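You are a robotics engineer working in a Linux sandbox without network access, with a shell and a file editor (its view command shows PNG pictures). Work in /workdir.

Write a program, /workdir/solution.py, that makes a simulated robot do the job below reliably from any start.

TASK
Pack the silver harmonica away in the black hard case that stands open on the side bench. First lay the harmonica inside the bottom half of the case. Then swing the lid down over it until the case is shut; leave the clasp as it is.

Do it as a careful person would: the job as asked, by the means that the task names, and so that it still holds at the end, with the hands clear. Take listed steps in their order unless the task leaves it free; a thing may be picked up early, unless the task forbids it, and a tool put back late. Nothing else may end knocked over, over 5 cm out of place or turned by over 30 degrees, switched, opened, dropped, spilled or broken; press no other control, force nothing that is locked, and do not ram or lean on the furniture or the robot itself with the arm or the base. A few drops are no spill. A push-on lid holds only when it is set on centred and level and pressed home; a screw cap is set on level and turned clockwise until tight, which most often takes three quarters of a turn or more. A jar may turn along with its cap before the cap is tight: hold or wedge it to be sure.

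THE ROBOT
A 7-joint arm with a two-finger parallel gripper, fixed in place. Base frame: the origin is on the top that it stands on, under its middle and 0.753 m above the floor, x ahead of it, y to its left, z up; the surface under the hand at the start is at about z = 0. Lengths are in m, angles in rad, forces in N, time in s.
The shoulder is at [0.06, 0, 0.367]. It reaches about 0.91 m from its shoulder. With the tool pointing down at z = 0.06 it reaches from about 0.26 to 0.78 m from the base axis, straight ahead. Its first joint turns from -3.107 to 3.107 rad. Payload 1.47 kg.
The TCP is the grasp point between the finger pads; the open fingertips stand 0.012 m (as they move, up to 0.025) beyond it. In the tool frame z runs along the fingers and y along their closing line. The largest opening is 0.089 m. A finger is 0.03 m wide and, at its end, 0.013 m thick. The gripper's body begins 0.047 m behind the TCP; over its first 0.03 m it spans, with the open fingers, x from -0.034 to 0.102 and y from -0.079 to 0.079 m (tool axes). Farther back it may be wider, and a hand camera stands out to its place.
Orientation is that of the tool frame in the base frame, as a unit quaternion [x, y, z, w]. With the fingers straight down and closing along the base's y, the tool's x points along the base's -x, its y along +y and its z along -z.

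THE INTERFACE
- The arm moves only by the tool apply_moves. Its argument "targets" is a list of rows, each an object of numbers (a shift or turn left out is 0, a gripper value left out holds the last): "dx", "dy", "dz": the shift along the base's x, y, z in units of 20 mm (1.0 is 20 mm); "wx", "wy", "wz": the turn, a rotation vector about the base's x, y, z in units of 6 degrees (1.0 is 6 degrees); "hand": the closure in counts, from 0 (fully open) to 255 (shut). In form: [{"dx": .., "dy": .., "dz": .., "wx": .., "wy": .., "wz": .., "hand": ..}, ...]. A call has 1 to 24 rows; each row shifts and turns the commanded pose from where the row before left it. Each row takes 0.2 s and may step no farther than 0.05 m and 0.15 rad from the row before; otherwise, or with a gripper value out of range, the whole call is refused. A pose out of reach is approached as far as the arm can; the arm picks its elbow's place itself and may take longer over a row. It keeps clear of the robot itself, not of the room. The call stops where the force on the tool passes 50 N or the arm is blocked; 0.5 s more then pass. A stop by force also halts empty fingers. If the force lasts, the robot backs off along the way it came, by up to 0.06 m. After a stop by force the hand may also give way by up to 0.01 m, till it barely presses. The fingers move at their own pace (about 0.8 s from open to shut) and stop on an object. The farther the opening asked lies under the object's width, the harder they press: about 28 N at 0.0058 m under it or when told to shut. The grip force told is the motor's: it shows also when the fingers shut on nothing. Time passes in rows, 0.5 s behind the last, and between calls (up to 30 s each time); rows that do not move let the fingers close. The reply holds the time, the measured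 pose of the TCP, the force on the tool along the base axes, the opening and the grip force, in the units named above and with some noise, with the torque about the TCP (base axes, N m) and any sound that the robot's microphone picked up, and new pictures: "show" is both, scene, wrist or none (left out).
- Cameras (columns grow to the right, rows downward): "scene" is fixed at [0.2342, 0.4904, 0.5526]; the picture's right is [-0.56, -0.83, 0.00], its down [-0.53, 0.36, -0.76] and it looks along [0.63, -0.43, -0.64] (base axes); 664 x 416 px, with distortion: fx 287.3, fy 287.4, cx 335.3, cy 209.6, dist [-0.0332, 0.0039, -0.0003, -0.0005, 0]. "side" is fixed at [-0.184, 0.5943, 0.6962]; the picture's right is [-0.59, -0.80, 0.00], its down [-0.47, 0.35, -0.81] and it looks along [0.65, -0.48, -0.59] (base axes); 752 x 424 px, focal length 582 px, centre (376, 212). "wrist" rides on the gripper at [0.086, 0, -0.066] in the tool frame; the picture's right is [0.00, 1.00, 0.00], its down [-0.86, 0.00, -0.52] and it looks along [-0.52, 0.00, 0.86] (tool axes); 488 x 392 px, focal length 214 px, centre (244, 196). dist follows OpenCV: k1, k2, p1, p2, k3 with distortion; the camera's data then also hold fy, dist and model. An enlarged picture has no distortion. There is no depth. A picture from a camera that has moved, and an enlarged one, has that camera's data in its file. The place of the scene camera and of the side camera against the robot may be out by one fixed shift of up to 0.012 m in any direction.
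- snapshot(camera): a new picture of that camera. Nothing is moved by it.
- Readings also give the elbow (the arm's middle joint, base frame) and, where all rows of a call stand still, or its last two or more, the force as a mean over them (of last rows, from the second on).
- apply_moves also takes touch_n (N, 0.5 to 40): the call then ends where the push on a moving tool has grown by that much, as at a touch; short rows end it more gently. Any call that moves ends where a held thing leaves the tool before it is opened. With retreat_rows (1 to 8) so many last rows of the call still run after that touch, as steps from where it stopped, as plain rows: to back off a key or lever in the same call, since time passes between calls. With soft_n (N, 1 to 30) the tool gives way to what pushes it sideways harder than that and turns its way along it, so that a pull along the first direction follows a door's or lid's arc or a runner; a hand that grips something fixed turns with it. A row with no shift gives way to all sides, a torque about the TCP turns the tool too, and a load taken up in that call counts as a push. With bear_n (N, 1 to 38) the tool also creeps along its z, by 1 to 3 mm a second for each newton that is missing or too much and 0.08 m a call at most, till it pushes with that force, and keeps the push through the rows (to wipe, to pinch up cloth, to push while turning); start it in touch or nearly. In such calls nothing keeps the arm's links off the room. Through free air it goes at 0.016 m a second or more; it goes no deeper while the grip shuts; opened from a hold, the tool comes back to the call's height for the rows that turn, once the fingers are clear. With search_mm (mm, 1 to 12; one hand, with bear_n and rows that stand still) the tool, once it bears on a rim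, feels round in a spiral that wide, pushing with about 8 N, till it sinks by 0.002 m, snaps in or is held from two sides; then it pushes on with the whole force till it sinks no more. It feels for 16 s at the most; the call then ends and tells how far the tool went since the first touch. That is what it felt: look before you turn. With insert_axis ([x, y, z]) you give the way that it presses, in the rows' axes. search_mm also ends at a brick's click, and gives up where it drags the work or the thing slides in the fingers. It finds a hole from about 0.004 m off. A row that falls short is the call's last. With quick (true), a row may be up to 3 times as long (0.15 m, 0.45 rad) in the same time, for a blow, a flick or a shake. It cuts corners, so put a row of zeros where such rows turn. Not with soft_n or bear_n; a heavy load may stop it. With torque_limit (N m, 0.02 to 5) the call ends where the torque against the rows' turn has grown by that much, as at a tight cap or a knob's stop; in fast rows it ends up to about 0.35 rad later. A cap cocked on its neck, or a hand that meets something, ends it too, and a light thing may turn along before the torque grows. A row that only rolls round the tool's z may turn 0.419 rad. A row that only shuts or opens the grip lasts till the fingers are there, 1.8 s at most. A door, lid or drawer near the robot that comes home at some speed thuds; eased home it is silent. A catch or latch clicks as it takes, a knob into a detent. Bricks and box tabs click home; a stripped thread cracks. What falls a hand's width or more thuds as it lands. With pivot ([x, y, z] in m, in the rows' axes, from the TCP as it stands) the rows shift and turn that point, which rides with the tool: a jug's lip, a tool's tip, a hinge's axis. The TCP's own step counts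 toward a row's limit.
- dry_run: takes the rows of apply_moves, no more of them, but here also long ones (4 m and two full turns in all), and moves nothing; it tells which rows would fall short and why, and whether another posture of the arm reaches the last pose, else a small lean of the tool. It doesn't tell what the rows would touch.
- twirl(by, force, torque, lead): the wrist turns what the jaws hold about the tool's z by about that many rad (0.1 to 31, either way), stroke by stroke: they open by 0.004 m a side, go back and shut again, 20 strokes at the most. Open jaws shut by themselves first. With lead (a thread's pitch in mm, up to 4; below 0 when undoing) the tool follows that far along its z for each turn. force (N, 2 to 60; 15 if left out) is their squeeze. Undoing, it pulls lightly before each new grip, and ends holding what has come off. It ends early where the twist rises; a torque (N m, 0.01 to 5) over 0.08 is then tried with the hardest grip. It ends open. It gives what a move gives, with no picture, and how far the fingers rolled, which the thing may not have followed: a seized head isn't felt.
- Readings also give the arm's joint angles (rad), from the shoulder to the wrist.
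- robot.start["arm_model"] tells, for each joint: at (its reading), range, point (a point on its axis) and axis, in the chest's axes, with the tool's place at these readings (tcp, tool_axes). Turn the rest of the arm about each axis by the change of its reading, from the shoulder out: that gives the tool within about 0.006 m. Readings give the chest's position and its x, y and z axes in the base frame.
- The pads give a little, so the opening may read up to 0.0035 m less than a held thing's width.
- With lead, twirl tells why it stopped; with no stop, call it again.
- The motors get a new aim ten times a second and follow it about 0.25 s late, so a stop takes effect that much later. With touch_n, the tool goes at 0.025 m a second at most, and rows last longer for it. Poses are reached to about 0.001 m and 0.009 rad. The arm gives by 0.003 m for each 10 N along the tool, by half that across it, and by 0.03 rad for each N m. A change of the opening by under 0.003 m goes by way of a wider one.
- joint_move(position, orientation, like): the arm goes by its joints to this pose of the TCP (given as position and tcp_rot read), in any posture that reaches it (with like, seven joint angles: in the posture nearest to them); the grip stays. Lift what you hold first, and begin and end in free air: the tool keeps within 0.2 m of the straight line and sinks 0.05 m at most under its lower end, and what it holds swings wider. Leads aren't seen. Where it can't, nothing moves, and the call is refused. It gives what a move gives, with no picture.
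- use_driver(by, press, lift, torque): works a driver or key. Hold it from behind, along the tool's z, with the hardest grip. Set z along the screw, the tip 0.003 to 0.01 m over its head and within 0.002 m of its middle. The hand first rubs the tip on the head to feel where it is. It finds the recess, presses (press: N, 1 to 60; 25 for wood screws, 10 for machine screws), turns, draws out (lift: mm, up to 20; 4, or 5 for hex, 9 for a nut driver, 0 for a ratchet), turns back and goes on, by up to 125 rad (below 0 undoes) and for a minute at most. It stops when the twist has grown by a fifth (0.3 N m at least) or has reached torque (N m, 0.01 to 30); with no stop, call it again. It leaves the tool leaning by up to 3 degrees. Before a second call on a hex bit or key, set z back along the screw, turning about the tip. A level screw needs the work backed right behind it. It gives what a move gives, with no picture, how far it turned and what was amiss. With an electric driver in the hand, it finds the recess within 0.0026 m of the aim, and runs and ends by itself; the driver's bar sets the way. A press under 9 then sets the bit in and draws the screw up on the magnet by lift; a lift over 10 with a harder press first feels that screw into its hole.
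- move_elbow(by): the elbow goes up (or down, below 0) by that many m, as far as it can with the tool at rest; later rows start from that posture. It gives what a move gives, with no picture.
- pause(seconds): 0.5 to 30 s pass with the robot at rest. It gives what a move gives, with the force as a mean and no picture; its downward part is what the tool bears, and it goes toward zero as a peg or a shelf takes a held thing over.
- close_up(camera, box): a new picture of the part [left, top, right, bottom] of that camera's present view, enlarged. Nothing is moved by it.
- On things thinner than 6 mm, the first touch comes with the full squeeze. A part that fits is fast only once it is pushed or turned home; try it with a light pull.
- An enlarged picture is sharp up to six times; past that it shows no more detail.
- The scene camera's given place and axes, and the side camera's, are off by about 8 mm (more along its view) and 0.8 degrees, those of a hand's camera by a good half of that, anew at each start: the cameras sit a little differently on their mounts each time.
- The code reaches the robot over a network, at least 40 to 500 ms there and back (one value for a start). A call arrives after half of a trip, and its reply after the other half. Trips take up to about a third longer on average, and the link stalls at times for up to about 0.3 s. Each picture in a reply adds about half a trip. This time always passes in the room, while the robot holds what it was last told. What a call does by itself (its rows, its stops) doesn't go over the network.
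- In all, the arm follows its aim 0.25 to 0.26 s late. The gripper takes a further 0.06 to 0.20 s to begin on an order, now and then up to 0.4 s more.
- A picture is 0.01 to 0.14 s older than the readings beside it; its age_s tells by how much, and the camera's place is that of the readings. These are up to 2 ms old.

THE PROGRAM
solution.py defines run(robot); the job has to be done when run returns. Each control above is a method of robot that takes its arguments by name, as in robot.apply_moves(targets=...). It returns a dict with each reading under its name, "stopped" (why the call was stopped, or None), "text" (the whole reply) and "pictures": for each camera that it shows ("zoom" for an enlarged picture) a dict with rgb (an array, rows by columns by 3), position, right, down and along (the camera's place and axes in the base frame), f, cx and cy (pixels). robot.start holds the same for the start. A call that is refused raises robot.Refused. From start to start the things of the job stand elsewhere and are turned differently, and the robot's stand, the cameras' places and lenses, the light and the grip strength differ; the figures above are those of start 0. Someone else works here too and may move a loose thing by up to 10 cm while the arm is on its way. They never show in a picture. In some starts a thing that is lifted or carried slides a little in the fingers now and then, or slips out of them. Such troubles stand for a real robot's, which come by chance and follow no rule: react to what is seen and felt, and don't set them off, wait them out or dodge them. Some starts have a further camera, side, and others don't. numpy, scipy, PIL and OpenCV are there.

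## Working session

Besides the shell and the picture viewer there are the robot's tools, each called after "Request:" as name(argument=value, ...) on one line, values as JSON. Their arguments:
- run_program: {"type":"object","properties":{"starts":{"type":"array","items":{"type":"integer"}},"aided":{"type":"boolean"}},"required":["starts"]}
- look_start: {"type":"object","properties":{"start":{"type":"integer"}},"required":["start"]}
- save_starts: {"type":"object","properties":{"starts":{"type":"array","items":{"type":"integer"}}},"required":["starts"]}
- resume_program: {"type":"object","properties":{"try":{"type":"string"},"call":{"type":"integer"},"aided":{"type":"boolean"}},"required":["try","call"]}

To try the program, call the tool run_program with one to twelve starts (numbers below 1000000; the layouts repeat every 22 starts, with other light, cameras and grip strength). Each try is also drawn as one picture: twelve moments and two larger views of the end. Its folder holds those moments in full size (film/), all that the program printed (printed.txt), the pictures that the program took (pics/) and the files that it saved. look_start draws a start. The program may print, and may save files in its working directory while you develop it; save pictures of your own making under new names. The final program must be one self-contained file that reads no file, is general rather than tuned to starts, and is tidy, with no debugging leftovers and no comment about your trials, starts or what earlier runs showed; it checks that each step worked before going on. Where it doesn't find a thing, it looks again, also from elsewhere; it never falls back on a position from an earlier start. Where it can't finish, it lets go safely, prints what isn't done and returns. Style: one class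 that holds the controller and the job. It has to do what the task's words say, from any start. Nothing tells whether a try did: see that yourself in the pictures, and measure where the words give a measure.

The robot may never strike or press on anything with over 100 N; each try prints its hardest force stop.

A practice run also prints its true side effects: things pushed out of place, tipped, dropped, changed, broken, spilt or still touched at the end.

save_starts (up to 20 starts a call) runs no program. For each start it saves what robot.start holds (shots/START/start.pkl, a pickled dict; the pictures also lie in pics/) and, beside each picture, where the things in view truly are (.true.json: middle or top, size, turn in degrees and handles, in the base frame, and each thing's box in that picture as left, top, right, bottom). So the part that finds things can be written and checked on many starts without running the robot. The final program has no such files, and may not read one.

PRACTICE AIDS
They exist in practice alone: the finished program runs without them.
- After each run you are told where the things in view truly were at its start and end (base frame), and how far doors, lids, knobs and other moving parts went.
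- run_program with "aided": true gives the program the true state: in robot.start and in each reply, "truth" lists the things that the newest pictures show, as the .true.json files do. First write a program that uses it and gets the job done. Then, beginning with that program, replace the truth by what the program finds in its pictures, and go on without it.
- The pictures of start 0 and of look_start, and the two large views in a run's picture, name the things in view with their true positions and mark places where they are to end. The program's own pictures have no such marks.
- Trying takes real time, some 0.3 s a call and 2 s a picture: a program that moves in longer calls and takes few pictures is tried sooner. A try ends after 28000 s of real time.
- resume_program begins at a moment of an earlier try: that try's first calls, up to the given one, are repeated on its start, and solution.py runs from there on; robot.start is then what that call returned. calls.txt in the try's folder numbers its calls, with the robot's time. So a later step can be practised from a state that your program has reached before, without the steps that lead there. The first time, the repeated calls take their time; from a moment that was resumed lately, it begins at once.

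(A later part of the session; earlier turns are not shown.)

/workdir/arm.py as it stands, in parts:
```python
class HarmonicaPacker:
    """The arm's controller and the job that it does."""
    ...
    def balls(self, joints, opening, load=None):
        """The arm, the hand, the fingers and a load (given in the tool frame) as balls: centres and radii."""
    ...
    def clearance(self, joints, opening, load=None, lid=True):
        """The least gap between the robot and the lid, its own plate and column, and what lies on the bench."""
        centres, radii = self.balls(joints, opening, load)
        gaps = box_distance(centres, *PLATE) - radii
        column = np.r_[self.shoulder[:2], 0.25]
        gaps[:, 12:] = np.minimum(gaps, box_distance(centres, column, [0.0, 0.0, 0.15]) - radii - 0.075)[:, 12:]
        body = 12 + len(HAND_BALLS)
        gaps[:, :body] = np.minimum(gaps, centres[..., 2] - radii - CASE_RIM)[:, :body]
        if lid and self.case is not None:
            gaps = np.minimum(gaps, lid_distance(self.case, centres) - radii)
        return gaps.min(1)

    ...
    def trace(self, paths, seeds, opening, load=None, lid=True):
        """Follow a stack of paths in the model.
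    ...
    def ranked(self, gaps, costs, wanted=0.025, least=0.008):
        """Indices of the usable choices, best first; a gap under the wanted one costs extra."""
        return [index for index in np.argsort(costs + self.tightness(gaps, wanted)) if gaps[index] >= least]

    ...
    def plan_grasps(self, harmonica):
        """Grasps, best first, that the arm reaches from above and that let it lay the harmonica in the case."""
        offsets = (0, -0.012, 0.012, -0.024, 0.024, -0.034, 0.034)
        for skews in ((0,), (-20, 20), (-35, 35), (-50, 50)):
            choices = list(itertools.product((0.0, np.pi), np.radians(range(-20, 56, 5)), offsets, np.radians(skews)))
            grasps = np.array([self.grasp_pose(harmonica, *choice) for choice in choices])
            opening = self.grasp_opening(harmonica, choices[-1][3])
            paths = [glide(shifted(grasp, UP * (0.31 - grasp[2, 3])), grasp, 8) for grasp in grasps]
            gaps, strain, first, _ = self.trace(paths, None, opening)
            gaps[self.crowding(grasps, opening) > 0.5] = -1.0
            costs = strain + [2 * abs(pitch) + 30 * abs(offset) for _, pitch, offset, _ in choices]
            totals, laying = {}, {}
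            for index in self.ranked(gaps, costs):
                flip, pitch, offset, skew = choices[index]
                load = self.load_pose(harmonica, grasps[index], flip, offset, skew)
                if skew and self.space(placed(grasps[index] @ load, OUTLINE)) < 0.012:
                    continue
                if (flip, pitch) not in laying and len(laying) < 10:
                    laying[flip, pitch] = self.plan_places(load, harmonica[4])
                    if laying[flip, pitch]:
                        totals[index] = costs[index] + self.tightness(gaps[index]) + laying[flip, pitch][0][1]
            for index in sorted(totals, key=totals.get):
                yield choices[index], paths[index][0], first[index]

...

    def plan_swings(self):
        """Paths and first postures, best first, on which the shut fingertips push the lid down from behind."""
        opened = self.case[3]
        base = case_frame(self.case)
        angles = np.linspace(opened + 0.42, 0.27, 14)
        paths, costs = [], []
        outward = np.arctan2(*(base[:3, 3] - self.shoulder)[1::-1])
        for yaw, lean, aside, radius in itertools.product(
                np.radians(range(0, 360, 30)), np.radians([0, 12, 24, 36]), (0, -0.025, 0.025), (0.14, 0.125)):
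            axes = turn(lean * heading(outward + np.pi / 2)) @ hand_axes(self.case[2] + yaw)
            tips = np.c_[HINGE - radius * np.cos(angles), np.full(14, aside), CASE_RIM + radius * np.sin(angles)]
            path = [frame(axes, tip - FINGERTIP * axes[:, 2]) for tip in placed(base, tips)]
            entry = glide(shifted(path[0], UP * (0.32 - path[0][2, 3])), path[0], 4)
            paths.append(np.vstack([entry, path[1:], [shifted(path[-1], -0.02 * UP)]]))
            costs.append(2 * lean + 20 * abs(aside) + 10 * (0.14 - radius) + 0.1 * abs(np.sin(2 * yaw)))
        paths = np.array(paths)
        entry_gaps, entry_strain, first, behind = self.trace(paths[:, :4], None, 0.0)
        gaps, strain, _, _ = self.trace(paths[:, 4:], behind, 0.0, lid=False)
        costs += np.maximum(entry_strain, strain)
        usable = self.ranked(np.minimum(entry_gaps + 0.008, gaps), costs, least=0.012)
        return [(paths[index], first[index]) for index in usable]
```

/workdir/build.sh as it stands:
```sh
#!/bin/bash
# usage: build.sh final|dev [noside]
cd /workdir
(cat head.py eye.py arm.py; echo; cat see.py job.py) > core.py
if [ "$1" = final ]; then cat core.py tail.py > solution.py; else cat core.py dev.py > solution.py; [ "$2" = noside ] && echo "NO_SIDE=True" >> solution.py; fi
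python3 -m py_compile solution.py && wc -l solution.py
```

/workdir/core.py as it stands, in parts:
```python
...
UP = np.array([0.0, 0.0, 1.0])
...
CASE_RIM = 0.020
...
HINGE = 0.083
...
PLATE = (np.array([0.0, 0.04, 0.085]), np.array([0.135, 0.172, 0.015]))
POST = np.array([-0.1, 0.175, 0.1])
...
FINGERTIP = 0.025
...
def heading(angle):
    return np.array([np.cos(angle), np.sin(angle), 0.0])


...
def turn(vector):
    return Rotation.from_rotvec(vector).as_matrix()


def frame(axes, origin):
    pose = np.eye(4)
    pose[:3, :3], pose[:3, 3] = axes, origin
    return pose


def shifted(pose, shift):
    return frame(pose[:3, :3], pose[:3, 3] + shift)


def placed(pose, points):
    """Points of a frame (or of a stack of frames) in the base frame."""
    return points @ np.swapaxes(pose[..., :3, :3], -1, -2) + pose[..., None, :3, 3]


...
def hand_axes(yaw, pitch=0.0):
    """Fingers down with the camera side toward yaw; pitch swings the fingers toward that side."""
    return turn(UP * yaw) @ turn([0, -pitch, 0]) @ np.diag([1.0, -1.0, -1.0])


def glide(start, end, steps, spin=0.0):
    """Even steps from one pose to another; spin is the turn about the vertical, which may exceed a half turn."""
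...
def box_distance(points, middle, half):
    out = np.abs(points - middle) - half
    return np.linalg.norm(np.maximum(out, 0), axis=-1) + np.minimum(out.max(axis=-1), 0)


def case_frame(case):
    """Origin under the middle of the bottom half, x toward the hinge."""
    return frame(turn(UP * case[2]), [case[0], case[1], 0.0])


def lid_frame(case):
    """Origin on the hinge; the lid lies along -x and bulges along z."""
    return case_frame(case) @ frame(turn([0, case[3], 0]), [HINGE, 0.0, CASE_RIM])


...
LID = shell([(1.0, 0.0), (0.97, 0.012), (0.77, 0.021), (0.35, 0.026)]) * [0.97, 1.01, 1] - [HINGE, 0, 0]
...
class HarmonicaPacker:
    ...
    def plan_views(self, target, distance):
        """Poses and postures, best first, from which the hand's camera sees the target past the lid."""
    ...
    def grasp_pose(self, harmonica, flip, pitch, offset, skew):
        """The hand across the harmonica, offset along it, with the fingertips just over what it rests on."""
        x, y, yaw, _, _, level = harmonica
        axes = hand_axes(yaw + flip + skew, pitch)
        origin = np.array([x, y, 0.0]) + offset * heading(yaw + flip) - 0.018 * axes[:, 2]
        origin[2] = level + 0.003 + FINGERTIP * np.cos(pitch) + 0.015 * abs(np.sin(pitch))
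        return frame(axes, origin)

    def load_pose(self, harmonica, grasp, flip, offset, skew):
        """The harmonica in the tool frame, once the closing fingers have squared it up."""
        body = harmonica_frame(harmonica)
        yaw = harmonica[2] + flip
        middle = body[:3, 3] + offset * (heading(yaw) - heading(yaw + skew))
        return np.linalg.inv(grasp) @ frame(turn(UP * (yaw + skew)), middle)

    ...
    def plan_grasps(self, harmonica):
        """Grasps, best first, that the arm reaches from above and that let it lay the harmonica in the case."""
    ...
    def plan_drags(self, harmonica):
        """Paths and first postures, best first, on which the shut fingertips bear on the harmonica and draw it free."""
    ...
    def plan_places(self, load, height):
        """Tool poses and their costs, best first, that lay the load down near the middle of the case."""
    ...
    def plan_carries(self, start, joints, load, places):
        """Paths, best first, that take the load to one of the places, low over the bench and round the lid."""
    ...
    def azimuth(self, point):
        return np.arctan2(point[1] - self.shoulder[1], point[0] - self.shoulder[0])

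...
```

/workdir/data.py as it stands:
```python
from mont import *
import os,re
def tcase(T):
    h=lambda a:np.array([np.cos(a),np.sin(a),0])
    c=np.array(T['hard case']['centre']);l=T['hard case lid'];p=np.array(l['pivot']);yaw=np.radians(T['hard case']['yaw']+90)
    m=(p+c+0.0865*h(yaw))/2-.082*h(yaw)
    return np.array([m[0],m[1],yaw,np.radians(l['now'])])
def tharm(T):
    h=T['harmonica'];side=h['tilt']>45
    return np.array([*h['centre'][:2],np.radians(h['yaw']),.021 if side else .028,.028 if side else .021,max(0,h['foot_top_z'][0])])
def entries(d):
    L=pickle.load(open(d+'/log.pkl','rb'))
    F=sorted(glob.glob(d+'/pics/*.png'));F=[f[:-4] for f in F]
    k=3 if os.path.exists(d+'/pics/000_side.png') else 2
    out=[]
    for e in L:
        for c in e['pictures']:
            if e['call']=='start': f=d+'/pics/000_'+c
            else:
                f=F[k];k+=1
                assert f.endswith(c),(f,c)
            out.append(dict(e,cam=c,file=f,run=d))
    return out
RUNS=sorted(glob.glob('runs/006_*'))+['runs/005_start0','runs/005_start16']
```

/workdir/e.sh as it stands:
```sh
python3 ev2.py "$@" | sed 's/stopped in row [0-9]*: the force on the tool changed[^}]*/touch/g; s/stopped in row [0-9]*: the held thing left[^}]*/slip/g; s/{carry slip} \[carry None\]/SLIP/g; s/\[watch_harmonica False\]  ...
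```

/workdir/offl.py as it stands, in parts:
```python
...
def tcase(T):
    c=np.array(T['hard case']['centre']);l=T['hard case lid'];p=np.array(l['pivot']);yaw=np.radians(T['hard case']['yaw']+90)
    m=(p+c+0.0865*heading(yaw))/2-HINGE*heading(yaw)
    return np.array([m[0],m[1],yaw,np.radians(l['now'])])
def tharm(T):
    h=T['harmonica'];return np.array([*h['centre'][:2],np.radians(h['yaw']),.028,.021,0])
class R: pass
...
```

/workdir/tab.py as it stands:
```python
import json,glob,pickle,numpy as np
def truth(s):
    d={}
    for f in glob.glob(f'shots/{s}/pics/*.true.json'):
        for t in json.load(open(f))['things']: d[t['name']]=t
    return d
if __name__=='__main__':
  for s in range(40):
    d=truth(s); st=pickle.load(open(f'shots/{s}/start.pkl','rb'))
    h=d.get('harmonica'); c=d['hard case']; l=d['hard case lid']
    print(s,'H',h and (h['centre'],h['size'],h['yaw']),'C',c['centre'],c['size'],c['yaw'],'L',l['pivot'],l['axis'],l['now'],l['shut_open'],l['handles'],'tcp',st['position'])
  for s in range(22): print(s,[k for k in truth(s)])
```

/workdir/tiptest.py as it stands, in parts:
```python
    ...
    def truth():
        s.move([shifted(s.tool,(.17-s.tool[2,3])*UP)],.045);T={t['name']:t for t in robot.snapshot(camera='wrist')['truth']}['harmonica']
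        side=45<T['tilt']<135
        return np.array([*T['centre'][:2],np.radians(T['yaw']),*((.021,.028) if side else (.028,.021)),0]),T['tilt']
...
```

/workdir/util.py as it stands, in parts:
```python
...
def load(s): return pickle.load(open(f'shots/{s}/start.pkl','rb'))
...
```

```bash
cd /workdir && grep -n "follow_case\|case_has_moved\|TRUE" runs/010_start4/trace.txt | sed -n '1,200p' | cut -c1-150 | awk -F'C ' '{k=$2} k!=p{print; p=k}' | head -20; grep -n "case_has_moved True" -B6 runs/009_start7/trace.txt | cut -c1-170 | head -20; cat maps.py | head -30; cat util.py
```

```text
5:   TRUE H [0.437, 0.526, 0.011] -35.0 0 C [0.278, 0.188, 0.01] 37.0
13:>> follow_case True C [0.2724, 0.1893, 2.2036, 1.5649] H None
14:   TRUE H [0.437, 0.526, 0.011] -35.0 0 C [0.278, 0.188, 0.01] 37.0
98:>> follow_case True C [0.2727, 0.1889, 2.2278, 1.5649] H [0.4127, 0.2611, 1.7971, 0.028, 0.021, 0.0]
99:>> case_has_moved False C [0.2724, 0.1893, 2.2036, 1.5649] H [0.4127, 0.2611, 1.7971, 0.028, 0.021, 0.0]
108:   TRUE H [0.369, 0.245, 0.011] 130.0 0 C [0.278, 0.188, 0.01] 37.0
112:>> follow_case True C [0.2721, 0.19, 2.205, 1.5601] H [0.276, 0.1907, 1.7971, 0.028, 0.021, 0.0]
116:   TRUE H [0.369, 0.245, 0.011] 130.0 0 C [0.278, 0.188, 0.01] 37.0
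120:>> follow_case True C [0.2713, 0.1921, 2.2081, 1.5655] H [0.276, 0.1907, 1.7971, 0.028, 0.021, 0.0]
131:   TRUE H [0.369, 0.245, 0.011] 130.0 0 C [0.278, 0.188, 0.01] 37.0
145:>> follow_case True C [0.2731, 0.1883, 2.2224, 1.5739] H [0.3651, 0.2459, 2.2837, 0.028, 0.021, 0.0]
156:   TRUE H [0.369, 0.245, 0.011] 130.0 0 C [0.278, 0.188, 0.01] 37.0
170:   TRUE H [0.298, 0.206, 0.064] 174.0 2 C [0.249, 0.144, 0.01] 30.0
178:>> follow_case True C [0.2463, 0.1424, 2.0995, 1.5739] H [0.3144, 0.2042, 2.2696, 0.028, 0.021, 0.0]
181:   TRUE H [0.275, 0.169, 0.063] 167.0 2 C [0.249, 0.144, 0.01] 30.0
189:>> follow_case True C [0.2468, 0.142, 2.0588, 1.5739] H [0.2912, 0.1651, 2.2696, 0.028, 0.021, 0.0]
190:>> case_has_moved False C [0.2463, 0.1424, 2.0995, 1.5739] H [0.2912, 0.1651, 2.2696, 0.028, 0.021, 0.0]
192:   TRUE H [0.231, 0.146, 0.064] 165.0 2 C [0.249, 0.144, 0.01] 30.0
200:>> follow_case True C [0.246, 0.1433, 2.0547, 1.5739] H [0.2471, 0.1411, 2.2696, 0.028, 0.021, 0.0]
201:>> case_has_moved False C [0.2463, 0.1424, 2.0995, 1.5739] H [0.2471, 0.1411, 2.2696, 0.028, 0.021, 0.0]
56-29   pic snapshot wrist
57-   TRUE H [0.442, 0.43, 0.218] 105.0 0 C [0.28, 0.333, 0.01] -41.0
58-30   pic snapshot side
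59-   agree 0.91 [0.2847, 0.3369, 0.8863, 1.5651]
60-   agree 0.91 [0.2847, 0.3369, 0.8863, 1.5651]
61->> follow_case True C [0.2847, 0.3369, 0.8863, 1.5651] H [0.4442, 0.4306, 1.7156, 0.028, 0.021, 0.0]
62:>> case_has_moved True C [0.2847, 0.3369, 0.8863, 1.5651] H [0.4442, 0.4306, 1.7156, 0.028, 0.021, 0.0]
--
112-54   pic snapshot wrist
113-   TRUE H [0.283, 0.337, 0.017] 81.0 0 C [0.28, 0.333, 0.01] -41.0
114-55   pic snapshot side
115-   agree 0.79 [0.2855, 0.3369, 0.871, 1.5697]
116-   agree 0.79 [0.2855, 0.3369, 0.871, 1.5697]
117->> follow_case True C [0.2855, 0.3369, 0.871, 1.5697] H [0.2826, 0.3388, 1.4289, 0.028, 0.021, 0.0065]
118:>> case_has_moved True C [0.2855, 0.3369, 0.871, 1.5697] H [0.2826, 0.3388, 1.4289, 0.028, 0.021, 0.0065]
import sys,re
from data import *
exec(open('core.py').read())
ims=[]
for d in sys.argv[1:]:
    L=[e for e in pickle.load(open(d+'/log.pkl','rb')) if e['tag']=='map'][-1]
    n=len(MAP);bare=np.unpackbits(L['bare'])[:n*n].reshape(n,n)
    im=np.zeros((n,n,3),np.uint8);im[L['edge']>0]=(90,90,90);im[bare>0]=(140,80,50);im[L['clutter']<0]=(220,220,0)
    im=cv2.resize(im,None,fx=2,fy=2,interpolation=0);px=lambda p:np.round((np.array(p)[...,1::-1]-MAP[0])/.0025).astype(np.int32)
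    T=open(d+'/trace.txt').read()
    for m in re.finditer(r'>> inspect True C (\[.*?\]) H (\[.*?\])',T):
        c,h=np.array(eval(m[1])),np.array(eval(m[2]))
        cv2.polylines(im,[cv2.convexHull(px(placed(harmonica_frame(h),CORNERS)))],True,(255,255,255),1)
    cv2.polylines(im,[cv2.convexHull(px(placed(case_frame(c),TRAY))),cv2.convexHull(px(placed(lid_frame(c),LID)))],True,(0,255,0),1)
    for e in pickle.load(open(d+'/log.pkl','rb')):
        if e['tag']=='path': cv2.polylines(im,[px(e['track'])],False,(0,255,255) if e['track'][5,2]<.09 else (255,0,255),1)
    u=px((c[:2]+0)*1.0+.15*c[:2]/np.linalg.norm(c[:2]));im=np.pad(im,((240,240),(240,240),(0,0)))[u[1]:u[1]+480,u[0]:u[0]+480]
    ims.append(lab(im[::-1,::-1],d[5:]))
mont(ims,4,'m1')
import json,glob,pickle,numpy as np,cv2
from tab import truth
def load(s): return pickle.load(open(f'shots/{s}/start.pkl','rb'))
def loadpic(f):
    p=json.load(open(f+'.json')); p={k:(np.array(v) if isinstance(v,list) else v) for k,v in p.items()}
    p['rgb']=cv2.imread(f+'.png')[:,:,::-1].copy(); return p
def proj(p,P):
    q=np.asarray(P,float)-p['position']; z=q@p['along']; z=np.where(z>0.02,z,np.nan)
    x=q@p['right']/z; y=q@p['down']/z
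    if p.get('dist') is not None:
        k1,k2,p1,p2,k3=p['dist']; r=x*x+y*y; g=1+k1*r+k2*r*r+k3*r**3
        x,y=x*g+2*p1*x*y+p2*(r+2*x*x),y*g+p1*(r+2*y*y)+2*p2*x*y
    return np.stack([x*p['f']+p['cx'],y*p.get('fy',p['f'])+p['cy']],-1)
def rect(p,c,half,res,z,yaw=0):
    a=np.arange(-half,half,res); U,V=np.meshgrid(a,-a)
    X=c[0]+U*np.cos(yaw)-V*np.sin(yaw);Y=c[1]+U*np.sin(yaw)+V*np.cos(yaw)
    uv=np.nan_to_num(proj(p,np.stack([X,Y,X*0+z],-1)),nan=-9).astype(np.float32)-0.5
    return cv2.remap(p['rgb'],uv[...,0],uv[...,1],cv2.INTER_LINEAR)
def gam(im,g=.6): return ((im/255.)**g*255).astype(np.uint8)
def save(n,im): cv2.imwrite('pics/'+n+'.png',im[:,:,::-1])
```

```bash
cd /workdir && cat > t22.py <<'E'
from offl import *
import re,glob,os
for s in (12,16,17,18,0): 
    S=load(s);print(s,{k:np.round(v['position'],2).tolist() for k,v in S['pictures'].items()},S['joint angles'])
out=[]
for f in sorted(glob.glob('runs/02[0-3]*/trace.txt')):
    s=int(f.split('start')[1].split('/')[0])%22
    r=R();r.start=load(s);P=HarmonicaPacker(r)
    Q=np.array([eval(m) for m in re.findall(r'w [\d.]+ (\[[^\]]*\])',open(f).read())])
    if not len(Q): continue
    c,rad=P.balls(Q,0.05);g=np.linalg.norm(c[...,:2]-POST[:2],axis=-1)-rad-.035
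    out.append((g.min().round(3),s,f[5:-10],np.unravel_index(g.argmin(),g.shape)[1]))
print(sorted(out)[:6])
E
python3 t22.py; python3 - <<'E'
import cv2,numpy as np,glob
ims=[cv2.resize(cv2.imread(f),(500,300)) for s in (12,17,18) for f in (f'/workdir/shots/{s}/pics/000_scene.png',f'/workdir/shots/{s}/pics/000_side.png') if glob.glob(f)]
while len(ims)%2: ims.append(ims[0]*0)
cv2.imwrite('/workdir/pics/m1.png',np.vstack([np.hstack(ims[i:i+2]) for i in range(0,len(ims),2)]))
E
```

```text
12 {'scene': [0.06, -0.49, 0.55], 'wrist': [0.15, -0.39, 0.47], 'side': [1.04, -0.25, 0.75]} [-1.211, -0.178, 0.066, 2.023, 0.012, 1.297, 1.993]
16 {'scene': [0.23, 0.49, 0.71], 'wrist': [0.31, 0.02, 0.48], 'side': [1.07, -0.0, 0.81]} [1.276, -0.866, -0.801, 2.231, -0.579, 1.592, -2.47]
17 {'scene': [0.06, -0.48, 0.55], 'wrist': [0.37, 0.05, 0.42], 'side': [1.05, -0.3, 0.88]} [1.571, -0.768, -1.129, 2.173, -0.691, 1.407, -2.426]
18 {'scene': [0.4, 0.49, 0.71], 'wrist': [-0.05, 0.51, 0.42], 'side': [0.53, 1.1, 1.21]} [1.522, 0.106, 0.11, 1.826, -0.012, 1.21, -1.506]
0 {'scene': [0.23, 0.49, 0.55], 'wrist': [0.28, 0.12, 0.46], 'side': [-0.18, 0.59, 0.7]} [1.185, -0.632, -0.621, 2.307, -0.358, 1.384, -2.412]
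[(np.float64(0.042), 6, '023_start116', np.int64(9)), (np.float64(0.06), 7, '023_start117', np.int64(5)), (np.float64(0.09), 4, '023_start114', np.int64(7)), (np.float64(0.09), 5, '023_start115', np.int64(9)), (np.float64(0.093), 9, '023_start119', np.int64(8)), (np.float64(0.096), 11, '023_start121', np.int64(8))]
```

View /workdir/pics/m1.png

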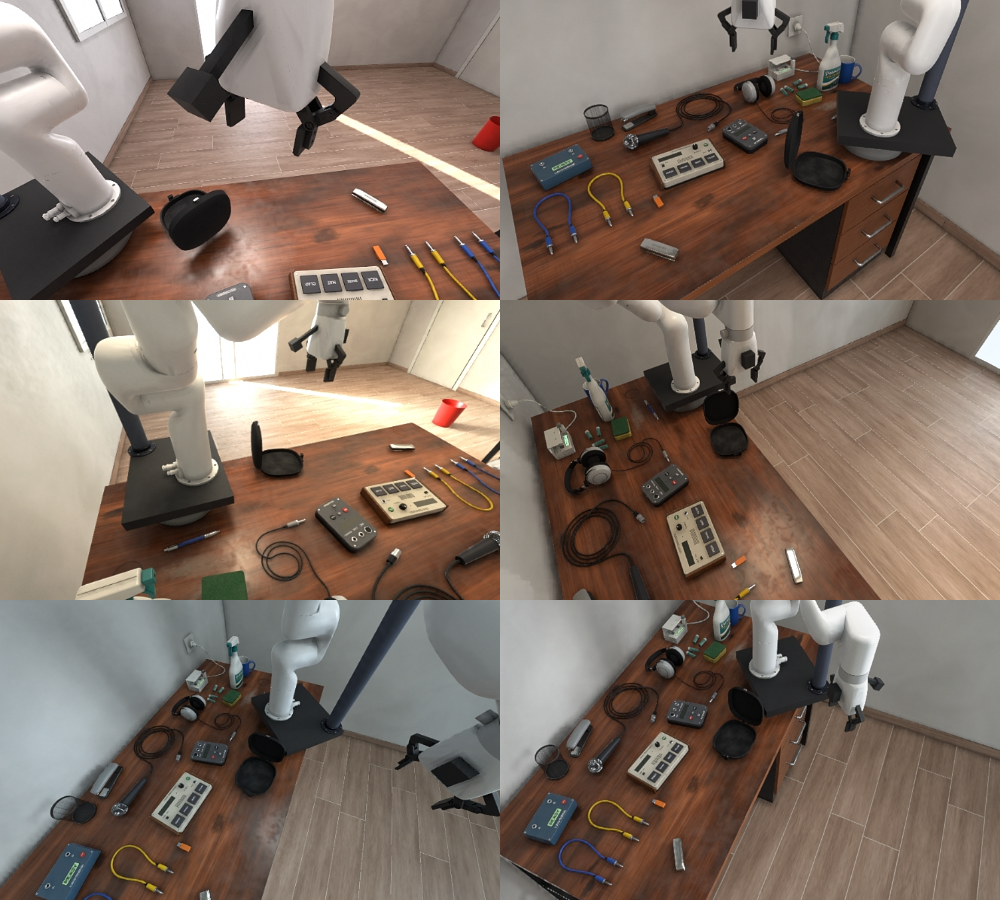

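```bash
cd /workdir && python3 - <<'E'
def sub(f,a,b):
    s=open(f).read(); assert s.count(a)==1,(f,a,s.count(a)); open(f,'w').write(s.replace(a,b))
s=open('arm.py').read()
i=s.index('    def plan_swings(self):')
s=s[:i]+'''    def swing_path(self, yaw, lean, sway, aside, radius):
        """The hand's poses from high over the lid's back, down behind it, and along its arc till it is shut.

        The hand leans away from the robot all along; a sway to the side, which spares the elbow, fades on the way.
        """
        angles = np.linspace(self.case[3] + 0.42, 0.27, 14)
        tips = np.c_[HINGE - radius * np.cos(angles), np.full(14, aside), CASE_RIM + radius * np.sin(angles)]
        outward = self.azimuth(self.case)
        tilts = turn(lean * heading(outward + np.pi / 2) + np.linspace(sway, 0, 14)[:, None] * heading(outward))
        path = [frame(axes, tip - FINGERTIP * axes[:, 2])
                for axes, tip in zip(tilts @ hand_axes(self.case[2] + yaw), placed(case_frame(self.case), tips))]
        entry = glide(shifted(path[0], UP * (0.32 - path[0][2, 3])), path[0], 4)
        return np.vstack([entry, path[1:], [shifted(path[-1], -0.02 * UP)]])

    def plan_swings(self):
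        """Paths and first postures, best first, on which the shut fingertips push the lid down from behind."""
        choices = list(itertools.product(np.radians(range(0, 360, 30)), np.radians(range(0, 37, 12)),
                                         np.radians(range(-45, 46, 15)), (0, -0.025, 0.025), (0.14, 0.125)))
        paths = np.array([self.swing_path(*choice) for choice in choices])
        entry_gaps, entry_strain, first, behind = self.trace(paths[:, :4], None, 0.0)
        gaps, strain, _, _ = self.trace(paths[:, 4:], behind, 0.0, lid=False)
        costs = np.maximum(entry_strain, strain) + [
            2 * (lean + abs(sway)) + 20 * abs(aside) + 10 * (0.14 - radius) + 0.1 * abs(np.sin(2 * yaw))
            for yaw, lean, sway, aside, radius in choices]
        usable = self.ranked(np.minimum(entry_gaps + 0.008, gaps), costs, least=0.012)
        return [(paths[index], first[index]) for index in usable]
'''
open('arm.py','w').write(s)
sub('arm.py','''        """The least gap between the robot and the lid, its own plate and column, and what lies on the bench."""
        centres, radii = self.balls(joints, opening, load)
        gaps = box_distance(centres, *PLATE) - radii
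''','''        """The least gap between the robot and the lid, its own plate, post and column, and what is on the bench."""
        centres, radii = self.balls(joints, opening, load)
        post = np.linalg.norm((centres - POST)[..., :2], axis=-1) - 0.035
        gaps = np.minimum(box_distance(centres, *PLATE), post) - radii
''')
E
./build.sh final
cat > t23.py <<'E'
import sys,time
from util import *
exec(open('core.py').read())
from offl import tcase,tharm,R
rng=np.random.default_rng(0)
for s in map(int,sys.argv[1:]):
    c=tcase(truth(s));r=R();r.start=load(s);P=HarmonicaPacker(r)
    out=[];inw=-heading(P.azimuth(c))
    for d,a in ((0,0),(.01,0),(.03,0),(.05,0),(.08,0),(.06,.9),(.06,-.9),(.1,.9),(.1,-.9),(.1,3.1)):
        P.case=c.copy();P.case[:2]+=d*(turn(UP*a)@inw)[:2];P.case[3]+=.05
        g=box_distance(placed(lid_frame(P.case),LID),*PLATE).min()
        if g<0: out.append('plate');continue
        t=time.time();sw=P.plan_swings()
        out.append('%d'%len(sw)+('(%.0f)'%np.degrees(np.arccos(-sw[0][0][3,2,2])) if sw else ' g%.3f'%g))
    print(s,out,'%.1fs'%(time.time()-t),flush=True)
E
python3 t23.py 17 18 16 12 5 14 20 4
```

```text
1135 solution.py
17 ['182(30)', '166(30)', '147(30)', '129(45)', '80(47)', '75(45)', '249(30)', '23(45)', '299(30)', '286(0)'] 6.3s
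18 ['91(30)', '75(45)', 'plate', 'plate', 'plate', '40(45)', 'plate', '52(45)', 'plate', '213(0)'] 5.9s
16 ['696(24)', '692(24)', '608(36)', '452(36)', '234(36)', '501(24)', '595(36)', '331(36)', '568(36)', '988(12)'] 6.4s
12 ['849(24)', '774(24)', '658(36)', '429(36)', '244(36)', '317(24)', '704(24)', '0 g0.117', '639(24)', '1082(12)'] 11.1s
5 ['222(0)', '223(0)', '223(0)', '155(15)', '112(30)', '193(0)', '266(0)', '136(15)', '238(15)', '219(0)'] 7.8s
14 ['730(12)', '641(12)', '441(12)', '215(12)', '0 g0.075', '703(12)', '449(12)', '787(24)', '382(12)', '843(0)'] 9.5s
20 ['659(0)', '659(0)', '659(0)', '659(0)', '632(0)', '752(0)', '611(0)', '798(0)', '569(15)', '673(0)'] 6.9s
4 ['819(nan)', '816(12)', '805(12)', 'plate', 'plate', '794(12)', '861(12)', '673(19)', '765(12)', '830(0)'] 5.3s/workdir/t23.py:14: RuntimeWarning: invalid value encountered in arccos
  out.append('%d'%len(sw)+('(%.0f)'%np.degrees(np.arccos(-sw[0][0][3,2,2])) if sw else ' g%.3f'%g))
```

```bash
cd /workdir && cat > t24.py <<'E'
import sys,time
from util import *
exec(open('core.py').read())
from offl import tcase,tharm,R
def first_plan(P,h):
    n=0
    for choice,top,q in P.plan_grasps(h):
        flip,_,off,skew=choice;G=P.grasp_pose(h,*choice);L=P.load_pose(h,G,flip,off,skew)
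        j=P.trace([glide(top,G,8)],q,0.)[3][0];n+=1
        if next(P.plan_carries(G,j,L,P.plan_places(L,.021)[:8]),None) is not None: return 'ok%d'%n
    return 'DRAG%d'%len(P.plan_drags(h))
for s in map(int,sys.argv[1:]):
    rng=np.random.default_rng(s)
    T=truth(s);c=tcase(T);r=R();r.start=load(s);P=HarmonicaPacker(r)
    for k in range(4):
        h=tharm(T);P.case=c.copy();P.case[3]+=rng.uniform(-.05,.07)
        d=rng.uniform(.04,.09)*heading(P.azimuth(c)+np.pi+(k-1.5)*1.1+rng.uniform(-.5,.5))[:2]
        P.case[:2]+=d;P.case[2]+=rng.uniform(-.2,.2)
        if box_distance(placed(lid_frame(P.case),LID),*PLATE).min()<0.003: continue
        v=len(P.plan_views(np.r_[P.case[:2],.03],.4));f=first_plan(P,h);sw=len(P.plan_swings())
        bad=v<3 or not f.startswith('ok') or sw<5
        print(s,k,P.case.round(2),'views',v,f,'swings',sw,'<<<<' if bad else '',flush=True)
E
export OMP_NUM_THREADS=1 OPENBLAS_NUM_THREADS=1; (python3 t24.py 0 1 2 3 4 5 6 7 8 9 10 > o1 2>&1 &  python3 t24.py 11 12 13 14 15 16 17 18 19 20 21 > o2 2>&1; wait); cat o1 o2 | wc -l; grep -h "<<<\|Error" o1 o2
```

```text
Still running in the background as job /tmp/bash_jobs.1000/3a69a1de5164 (pid 5957).
```

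```bash
cd /workdir && cat /tmp/bash_jobs.1000/3a69a1de5164/stdout; grep -hv "ok1 \|<<<" o1 o2
```

```text
84
6 1 [0.14 0.23 2.13 1.64] views 55 DRAG406 swings 264 <<<<
12 2 [ 0.15 -0.12  4.54  1.63] views 26 DRAG120 swings 180 <<<<
14 1 [ 0.16  0.2  -0.37  1.6 ] views 53 DRAG410 swings 92 <<<<
16 2 [ 0.18 -0.03  1.11  1.53] views 25 DRAG233 swings 284 <<<<
8 0 [0.32 0.37 0.59 1.56] views 70 ok18 swings 899 
13 1 [ 0.19  0.17 -0.86  1.53] views 52 ok2 swings 290 
```

```bash
cd /workdir && python3 - <<'E'
def sub(f,a,b):
    s=open(f).read(); assert s.count(a)==1,(f,a,s.count(a)); open(f,'w').write(s.replace(a,b))
sub('arm.py','not in laying and len(laying) < 10:','not in laying and (len(laying) < 10 or not totals):')
E
./build.sh final
cat > t25.py <<'E'
import sys,time
sys.argv=sys.argv[:1]
exec(open('t24.py').read())
for s,c in ((6,[0.14,0.23,2.13,1.64]),(12,[0.15,-0.12,4.54,1.63]),(14,[0.16,0.2,-0.37,1.6]),(16,[0.18,-0.03,1.11,1.53])):
    T=truth(s);r=R();r.start=load(s);P=HarmonicaPacker(r);P.case=np.array(c);h=tharm(T)
    res=[]
    for p in range(-20,56,15):
        G=P.grasp_pose(h,0.,np.radians(p),0,0);L=P.load_pose(h,G,0.,0,0);res.append(len(P.plan_places(L,.021)))
    t=time.time();print(s,res,first_plan(P,h),'%.0fs'%(time.time()-t),flush=True)
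E
OMP_NUM_THREADS=1 timeout 550 python3 t25.py
```

```text
1135 solution.py
6 [10, 0, 0, 3, 1, 1] DRAG406 31s
12 [0, 0, 0, 0, 0, 0] DRAG120 27s
14 [0, 0, 1, 1, 0, 0] DRAG409 24s
16 [0, 0, 0, 0, 5, 7] DRAG233 21s
```

```bash
cd /workdir && sed -i 's/not in laying and (len(laying) < 10 or not totals):/not in laying and len(laying) < 10:/' arm.py && ./build.sh dev
```

```text
1212 solution.py
```

Request:
run_program(starts=[149,150,172,144], aided=false)

```text
start 149: the program ran to its end; ended at 125 s after 66 calls; force stops 0; side effects: none; picture: runs/025_start149/film.png
truly, at the start (base frame, m): harmonica middle [0.891, -0.032, 0.011], turned -20.0 degrees; hard case middle [0.364, 0.045, 0.01], turned 78.0 degrees; hard case lid middle [0.266, 0.065, 0.103], turned to 90.0 degrees (shut 0.0, open 110.0); hard case clasp middle [0.453, 0.043, 0.023], slid to 0.016 (shut 0.0, open 0.016)
truly, at the end (base frame, m): harmonica middle [0.356, 0.05, 0.017], turned -132.0 degrees; hard case middle [0.364, 0.045, 0.01], turned 78.0 degrees; hard case lid middle [0.361, 0.045, 0.034], turned to -0.0 degrees (shut 0.0, open 110.0); hard case clasp middle [0.453, 0.043, 0.023], slid to 0.016 (shut 0.0, open 0.016); recorder power switch middle [0.416, -0.209, 0.033], slid to 0.0 (shut 0.0, open 0.011); record button middle [0.44, -0.231, 0.032], slid to -0.0 (shut 0.0, open 0.002); recorder phantom power button middle [0.415, -0.236, 0.032], slid to -0.0 (shut 0.0, open 0.002); play button middle [0.391, -0.24, 0.032], slid to -0.0 (shut 0.0, open 0.002); clap pad middle [0.585, -0.207, 0.035], slid to -0.0 (shut 0.0, open 0.002); headphone plug middle [0.283, -0.21, 0.006], turned 0.0 degrees
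truly, parts that move: hard case lid turns from 0 (shut) to 110 (open) degrees: 90 at the start, -0 to 90 on the way, -0 at the end; hard case clasp slides from 0 (shut) to 16 (open) mm: 16 at the start, 16 to 16 on the way, 16 at the end; record button slides from 0 (shut) to 2 (open) mm: -0 at the start, -0 to -0 on the way, -0 at the end; play button slides from 0 (shut) to 2 (open) mm: -0 at the start, -0 to -0 on the way, -0 at the end; clap pad slides from 0 (shut) to 2 (open) mm: -0 at the start, -0 to -0 on the way, -0 at the end; recorder power switch slides from 0 (shut) to 11 (open) mm: 0 at the start, 0 to 0 on the way, 0 at the end; recorder phantom power button slides from 0 (shut) to 2 (open) mm: -0 at the start, -0 to -0 on the way, -0 at the end; kick pad slides from 0 (shut) to 2 (open) mm: -0 at the start, -0 to -0 on the way, -0 at the end
The harmonica is in the case, and the lid is shut.

start 150: the program ran to its end; ended at 138 s after 66 calls; force stops 0; side effects: none; picture: runs/025_start150/film.png
truly, at the start (base frame, m): harmonica middle [0.585, 0.569, 0.011], turned 82.0 degrees; hard case middle [0.273, 0.224, 0.01], turned 130.0 degrees; hard case lid middle [0.196, 0.159, 0.103], turned to 90.0 degrees (shut 0.0, open 110.0); hard case clasp middle [0.33, 0.291, 0.023], slid to 0.016 (shut 0.0, open 0.016)
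truly, at the end (base frame, m): harmonica middle [0.267, 0.218, 0.017], turned -140.0 degrees; hard case middle [0.273, 0.224, 0.01], turned 130.0 degrees; hard case lid middle [0.271, 0.221, 0.034], turned to -0.0 degrees (shut 0.0, open 110.0); hard case clasp middle [0.33, 0.291, 0.023], slid to 0.016 (shut 0.0, open 0.016); recorder power switch middle [0.371, 0.076, 0.033], slid to 0.0 (shut 0.0, open 0.011); clap pad middle [0.489, 0.197, 0.035], slid to -0.0 (shut 0.0, open 0.002); record button middle [0.403, 0.077, 0.032], slid to -0.0 (shut 0.0, open 0.002); recorder phantom power button middle [0.389, 0.056, 0.032], slid to -0.0 (shut 0.0, open 0.002); hat pad middle [0.525, 0.226, 0.035], slid to -0.0 (shut 0.0, open 0.002); play button middle [0.375, 0.036, 0.032], slid to -0.0 (shut 0.0, open 0.002); start button middle [0.525, 0.135, 0.034], slid to -0.0 (shut 0.0, open 0.002); snare pad middle [0.561, 0.255, 0.035], slid to -0.0 (shut 0.0, open 0.002); field recorder middle [0.41, 0.043, 0.015], turned -124.0 degrees; tempo knob middle [0.556, 0.158, 0.039], turned to 135.0 degrees (shut 0.0, open 270.0); drum machine middle [0.566, 0.212, 0.017], turned -141.0 degrees; kick pad middle [0.597, 0.284, 0.035], slid to -0.0 (shut 0.0, open 0.002)
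truly, parts that move: hard case lid turns from 0 (shut) to 110 (open) degrees: 90 at the start, -0 to 90 on the way, -0 at the end; hard case clasp slides from 0 (shut) to 16 (open) mm: 16 at the start, 16 to 16 on the way, 16 at the end; clap pad slides from 0 (shut) to 2 (open) mm: -0 at the start, -0 to -0 on the way, -0 at the end; recorder power switch slides from 0 (shut) to 11 (open) mm: 0 at the start, 0 to 0 on the way, 0 at the end; record button slides from 0 (shut) to 2 (open) mm: -0 at the start, -0 to -0 on the way, -0 at the end; recorder phantom power button slides from 0 (shut) to 2 (open) mm: -0 at the start, -0 to -0 on the way, -0 at the end; hat pad slides from 0 (shut) to 2 (open) mm: -0 at the start, -0 to -0 on the way, -0 at the end; play button slides from 0 (shut) to 2 (open) mm: -0 at the start, -0 to -0 on the way, -0 at the end
The harmonica is in the case, and the lid is shut.

start 172: the program ran to its end; ended at 126 s after 64 calls; force stops 0; side effects: none; picture: runs/025_start172/film.png
truly, at the start (base frame, m): harmonica middle [0.585, 0.569, 0.011], turned 82.0 degrees; hard case middle [0.273, 0.224, 0.01], turned 130.0 degrees; hard case lid middle [0.196, 0.159, 0.103], turned to 90.0 degrees (shut 0.0, open 110.0); hat pad middle [0.525, 0.226, 0.035], slid to -0.0 (shut 0.0, open 0.002); clap pad middle [0.489, 0.197, 0.035], slid to -0.0 (shut 0.0, open 0.002); hard case clasp middle [0.33, 0.291, 0.023], slid to 0.016 (shut 0.0, open 0.016); snare pad middle [0.561, 0.255, 0.035], slid to -0.0 (shut 0.0, open 0.002); kick pad middle [0.597, 0.284, 0.035], slid to -0.0 (shut 0.0, open 0.002); tempo knob middle [0.556, 0.158, 0.039], turned to 135.0 degrees (shut 0.0, open 270.0); drum machine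 middle [0.566, 0.212, 0.017], turned -141.0 degrees; start button middle [0.525, 0.135, 0.034], slid to -0.0 (shut 0.0, open 0.002); orange usb stick middle [0.602, 0.373, 0.004], turned -135.0 degrees; record button middle [0.403, 0.077, 0.032], slid to -0.0 (shut 0.0, open 0.002); recorder power switch middle [0.371, 0.076, 0.033], slid to 0.0 (shut 0.0, open 0.011); recorder phantom power button middle [0.389, 0.056, 0.032], slid to -0.0 (shut 0.0, open 0.002); play button middle [0.375, 0.036, 0.032], slid to -0.0 (shut 0.0, open 0.002)
truly, at the end (base frame, m): harmonica middle [0.274, 0.218, 0.017], turned -141.0 degrees; hard case middle [0.273, 0.224, 0.01], turned 130.0 degrees; hard case lid middle [0.271, 0.221, 0.034], turned to -0.0 degrees (shut 0.0, open 110.0); hard case clasp middle [0.33, 0.291, 0.023], slid to 0.016 (shut 0.0, open 0.016); clap pad middle [0.489, 0.197, 0.035], slid to -0.0 (shut 0.0, open 0.002); record button middle [0.403, 0.077, 0.032], slid to -0.0 (shut 0.0, open 0.002); recorder phantom power button middle [0.389, 0.056, 0.032], slid to -0.0 (shut 0.0, open 0.002); hat pad middle [0.525, 0.226, 0.035], slid to -0.0 (shut 0.0, open 0.002); play button middle [0.375, 0.036, 0.032], slid to -0.0 (shut 0.0, open 0.002); start button middle [0.525, 0.135, 0.034], slid to -0.0 (shut 0.0, open 0.002); snare pad middle [0.561, 0.255, 0.035], slid to -0.0 (shut 0.0, open 0.002); field recorder middle [0.41, 0.043, 0.015], turned -124.0 degrees; tempo knob middle [0.556, 0.158, 0.039], turned to 135.0 degrees (shut 0.0, open 270.0); drum machine middle [0.566, 0.212, 0.017], turned -141.0 degrees; kick pad middle [0.597, 0.284, 0.035], slid to -0.0 (shut 0.0, open 0.002); headphone plug middle [0.278, -0.019, 0.006], turned 45.0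 degrees
truly, parts that move: hard case lid turns from 0 (shut) to 110 (open) degrees: 90 at the start, -0 to 90 on the way, -0 at the end; hat pad slides from 0 (shut) to 2 (open) mm: -0 at the start, -0 to -0 on the way, -0 at the end; clap pad slides from 0 (shut) to 2 (open) mm: -0 at the start, -0 to -0 on the way, -0 at the end; hard case clasp slides from 0 (shut) to 16 (open) mm: 16 at the start, 16 to 16 on the way, 16 at the end; snare pad slides from 0 (shut) to 2 (open) mm: -0 at the start, -0 to -0 on the way, -0 at the end; kick pad slides from 0 (shut) to 2 (open) mm: -0 at the start, -0 to -0 on the way, -0 at the end; tempo knob turns from 0 (shut) to 270 (open) degrees: 135 at the start, 135 to 135 on the way, 135 at the end; start button slides from 0 (shut) to 2 (open) mm: -0 at the start, -0 to -0 on the way, -0 at the end
The harmonica is in the case, and the lid is shut.

start 144: the program ran to its end; ended at 167 s after 95 calls; force stops 0; side effects: none; picture: runs/025_start144/film.png
truly, at the start (base frame, m): harmonica middle [0.56, -0.573, 0.011], turned 81.0 degrees; hard case middle [0.204, -0.175, 0.01], turned 169.0 degrees; hard case lid middle [0.185, -0.275, 0.103], turned to 90.0 degrees (shut 0.0, open 110.0); hard case clasp middle [0.205, -0.087, 0.023], slid to 0.016 (shut 0.0, open 0.016)
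truly, at the end (base frame, m): harmonica middle [0.196, -0.178, 0.017], turned 20.0 degrees; hard case middle [0.204, -0.175, 0.01], turned 169.0 degrees; hard case lid middle [0.204, -0.179, 0.034], turned to -0.0 degrees (shut 0.0, open 110.0); hard case clasp middle [0.205, -0.087, 0.023], slid to 0.016 (shut 0.0, open 0.016); recorder power switch middle [0.111, -0.407, 0.033], slid to 0.0 (shut 0.0, open 0.011); recorder phantom power button middle [0.092, -0.425, 0.032], slid to -0.0 (shut 0.0, open 0.002); play button middle [0.071, -0.411, 0.032], slid to -0.0 (shut 0.0, open 0.002); record button middle [0.112, -0.439, 0.032], slid to -0.0 (shut 0.0, open 0.002); headphone plug middle [0.016, -0.313, 0.006], turned -45.0 degrees
truly, parts that move: hard case lid turns from 0 (shut) to 110 (open) degrees: 90 at the start, -0 to 90.1 on the way, -0 at the end; hard case clasp slides from 0 (shut) to 16 (open) mm: 16 at the start, 16 to 16 on the way, 16 at the end; recorder power switch slides from 0 (shut) to 11 (open) mm: 0 at the start, 0 to 0 on the way, 0 at the end; play button slides from 0 (shut) to 2 (open) mm: -0 at the start, -0 to -0 on the way, -0 at the end; recorder phantom power button slides from 0 (shut) to 2 (open) mm: -0 at the start, -0 to -0 on the way, -0 at the end; record button slides from 0 (shut) to 2 (open) mm: -0 at the start, -0 to -0 on the way, -0 at the end; clap pad slides from 0 (shut) to 2 (open) mm: -0 at the start, -0 to -0 on the way, -0 at the end; start button slides from 0 (shut) to 2 (open) mm: -0 at the start, -0 to -0 on the way, -0 at the end
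The harmonica is in the case, and the lid is shut.
```

```bash
cd /workdir && for s in 149 150 172 144; do echo == $s; grep "^[0-9]* swing_lid" runs/025_start$s/trace.txt | cut -c1-175; done; ./e.sh runs/025*
```

```text
== 149
45 swing_lid apply t82 [0.4033, 0.0571, 0.3313] F [-0.5, -0.3, -0.6] w 0.0001 [0.2, -0.4, -0.0, 2.4, -0.0, 1.1, 0.0]
46 swing_lid joint t91 [0.2183, 0.0888, 0.2823] F [-0.5, 0.4, 0.2] w 0.0001 [0.9, -0.7, 0.1, 2.8, -0.3, 1.5, 1.2]
47 swing_lid apply t92 [0.2177, 0.0893, 0.2824] F [-0.4, 0.4, 0.5] w 0.0001 [0.9, -0.7, 0.1, 2.8, -0.3, 1.5, 1.2]
52 swing_lid apply t101 [0.2191, 0.0903, 0.1693] F [-0.3, 0.1, 0.2] w 0.0001 [0.8, -0.4, 0.1, 3.0, -0.4, 1.0, 1.4]
53 swing_lid apply t102 [0.2191, 0.0904, 0.1696] F [-0.4, -0.8, -0.5] w 0.0001 [0.8, -0.4, 0.1, 3.0, -0.4, 1.0, 1.4]
57 swing_lid apply t110 [0.4024, 0.0413, 0.1007] F [0.2, -0.8, 0.1] w 0.0001 [0.5, 0.1, -0.4, 2.7, 0.1, 0.3, 0.3]
58 swing_lid apply t112 [0.4092, 0.0377, 0.083] F [0.9, -0.4, 0.2] w 0.0001 [0.4, 0.2, -0.3, 2.7, 0.3, 0.3, 0.1]
59 swing_lid apply t118 [0.4084, 0.0372, 0.0652] F [0.4, 0.4, 0.4] w 0.0001 [0.4, 0.3, -0.2, 2.7, 0.3, 0.2, 0.1] stopped in row 24: the force on the tool changed by as much as
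60 swing_lid apply t119 [0.407, 0.0384, 0.1056] F [0.1, -0.1, 0.2] w 0.0001 [0.5, 0.1, -0.3, 2.7, 0.1, 0.3, 0.2]
== 150
45 swing_lid apply t92 [0.3039, 0.2504, 0.331] F [0.2, 0.9, -0.1] w 0.0002 [0.7, -0.4, 0.0, 2.4, 0.0, 1.1, -0.0]
46 swing_lid joint t102 [0.144, 0.1353, 0.2804] F [0.7, 0.2, -0.8] w 0.0002 [1.7, -0.6, 0.1, 2.8, -0.4, 1.6, 1.1]
47 swing_lid apply t103 [0.1438, 0.1355, 0.2804] F [0.0, -0.6, -0.4] w 0.0002 [1.7, -0.6, 0.1, 2.8, -0.4, 1.6, 1.1]
52 swing_lid apply t112 [0.1431, 0.136, 0.1637] F [-1.3, 0.0, 0.2] w 0.0002 [1.6, -0.2, 0.1, 2.9, -0.5, 1.1, 1.4]
53 swing_lid apply t114 [0.1431, 0.136, 0.1638] F [-1.1, 0.0, 0.9] w 0.0002 [1.6, -0.2, 0.1, 2.9, -0.5, 1.1, 1.4]
57 swing_lid apply t121 [0.3036, 0.2477, 0.1005] F [-0.1, 0.5, 0.9] w 0.0002 [1.2, 0.2, -0.4, 2.7, 0.0, 0.3, 0.1]
58 swing_lid apply t122 [0.3094, 0.2519, 0.0809] F [0.1, 0.5, 0.4] w 0.0002 [1.1, 0.2, -0.3, 2.7, 0.3, 0.3, -0.1]
59 swing_lid apply t128 [0.3094, 0.2519, 0.0652] F [0.1, 0.7, 0.1] w 0.0002 [1.1, 0.3, -0.2, 2.6, 0.3, 0.2, -0.1] heard: thud stopped in row 24: the force on the tool changed 
60 swing_lid apply t130 [0.31, 0.2499, 0.1029] F [0.3, -0.4, 0.3] w 0.0002 [1.2, 0.2, -0.3, 2.7, 0.2, 0.3, -0.0]
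== 172
43 swing_lid apply t83 [0.3081, 0.2507, 0.3318] F [-0.7, -0.3, 1.0] w 0.0002 [0.8, -0.4, 0.0, 2.4, 0.0, 1.1, -0.0]
44 swing_lid joint t91 [0.1506, 0.1353, 0.2811] F [0.3, -0.1, 0.2] w 0.0002 [1.5, -0.9, 0.0, 2.9, -0.4, 1.5, 0.9]
45 swing_lid apply t92 [0.1515, 0.1357, 0.2822] F [0.6, 0.4, 0.0] w 0.0002 [1.5, -0.9, 0.0, 2.9, -0.4, 1.5, 0.9]
50 swing_lid apply t101 [0.1513, 0.1365, 0.1653] F [-0.5, -0.1, 0.5] w 0.0002 [1.5, -0.5, 0.0, 3.1, -0.5, 1.0, 1.1]
51 swing_lid apply t102 [0.1511, 0.1367, 0.1655] F [-0.2, -0.1, -0.1] w 0.0002 [1.5, -0.5, 0.0, 3.1, -0.5, 1.0, 1.1]
55 swing_lid apply t111 [0.3078, 0.2469, 0.1008] F [-0.4, 0.6, 0.0] w 0.0002 [1.2, 0.2, -0.4, 2.7, 0.0, 0.3, 0.1]
56 swing_lid apply t112 [0.313, 0.25, 0.0827] F [0.3, 0.1, 0.8] w 0.0002 [1.1, 0.2, -0.3, 2.7, 0.3, 0.3, -0.1]
57 swing_lid apply t118 [0.3126, 0.2525, 0.0651] F [0.0, 0.1, -0.3] w 0.0002 [1.1, 0.3, -0.2, 2.6, 0.3, 0.2, -0.1] stopped in row 24: the force on the tool changed by as much 
58 swing_lid apply t120 [0.3129, 0.2514, 0.1054] F [0.7, -0.5, -0.1] w 0.0002 [1.2, 0.2, -0.4, 2.7, 0.2, 0.3, -0.0]
== 144
74 swing_lid apply t130 [0.2627, -0.1688, 0.3284] F [-0.3, -0.4, 0.5] w 0.0 [-0.5, -0.5, 0.0, 2.5, -0.2, 1.4, 2.5]
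75 swing_lid joint t140 [0.1803, -0.3242, 0.2826] F [0.0, -0.5, 0.5] w 0.0 [-0.9, -0.0, -0.2, 2.2, -0.1, 1.4, 0.6]
76 swing_lid apply t141 [0.1796, -0.3236, 0.2824] F [-0.1, -1.0, 0.1] w 0.0 [-0.9, -0.0, -0.2, 2.2, -0.1, 1.4, 0.6]
81 swing_lid apply t147 [0.1794, -0.3235, 0.1699] F [0.7, 0.6, 0.5] w 0.0 [-0.9, 0.2, -0.2, 2.3, -0.1, 1.1, 0.6]
82 swing_lid apply t148 [0.1794, -0.3233, 0.1698] F [-0.2, 1.1, -0.4] w 0.0 [-0.9, 0.2, -0.2, 2.3, -0.1, 1.1, 0.6]
86 swing_lid apply t154 [0.2139, -0.1396, 0.0968] F [-0.2, -0.6, 0.9] w 0.0 [-0.7, 0.0, -0.0, 2.8, 0.1, 0.7, 0.9]
87 swing_lid apply t155 [0.2148, -0.1348, 0.0797] F [0.3, -0.5, -0.3] w 0.0 [-0.7, 0.1, -0.0, 2.8, 0.1, 0.6, 0.9]
88 swing_lid apply t159 [0.2151, -0.1352, 0.0688] F [0.2, 0.0, 2.2] w 0.0 [-0.7, 0.2, -0.0, 2.8, 0.1, 0.6, 0.9] stopped in row 17: the force on the tool changed by as much as 
89 swing_lid apply t161 [0.2148, -0.1345, 0.1088] F [-0.2, -0.5, -0.2] w 0.0 [-0.7, -0.0, -0.1, 2.8, 0.1, 0.8, 0.9]
025_start144 i.98 w.99 w.97 {start touch} i.99 room14 w.97 w.96 i.99 room10 lid-0.0495
025_start149 i.99 w.98 w.98 i.97 room14 lid-0.0138
025_start150 i.98 w.91 w.91 i.77 room19 {swing_lid heard: thud touch} lid-0.0086
025_start172 i.98 w.93 w.90 i.77 room20 lid-0.0243
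```

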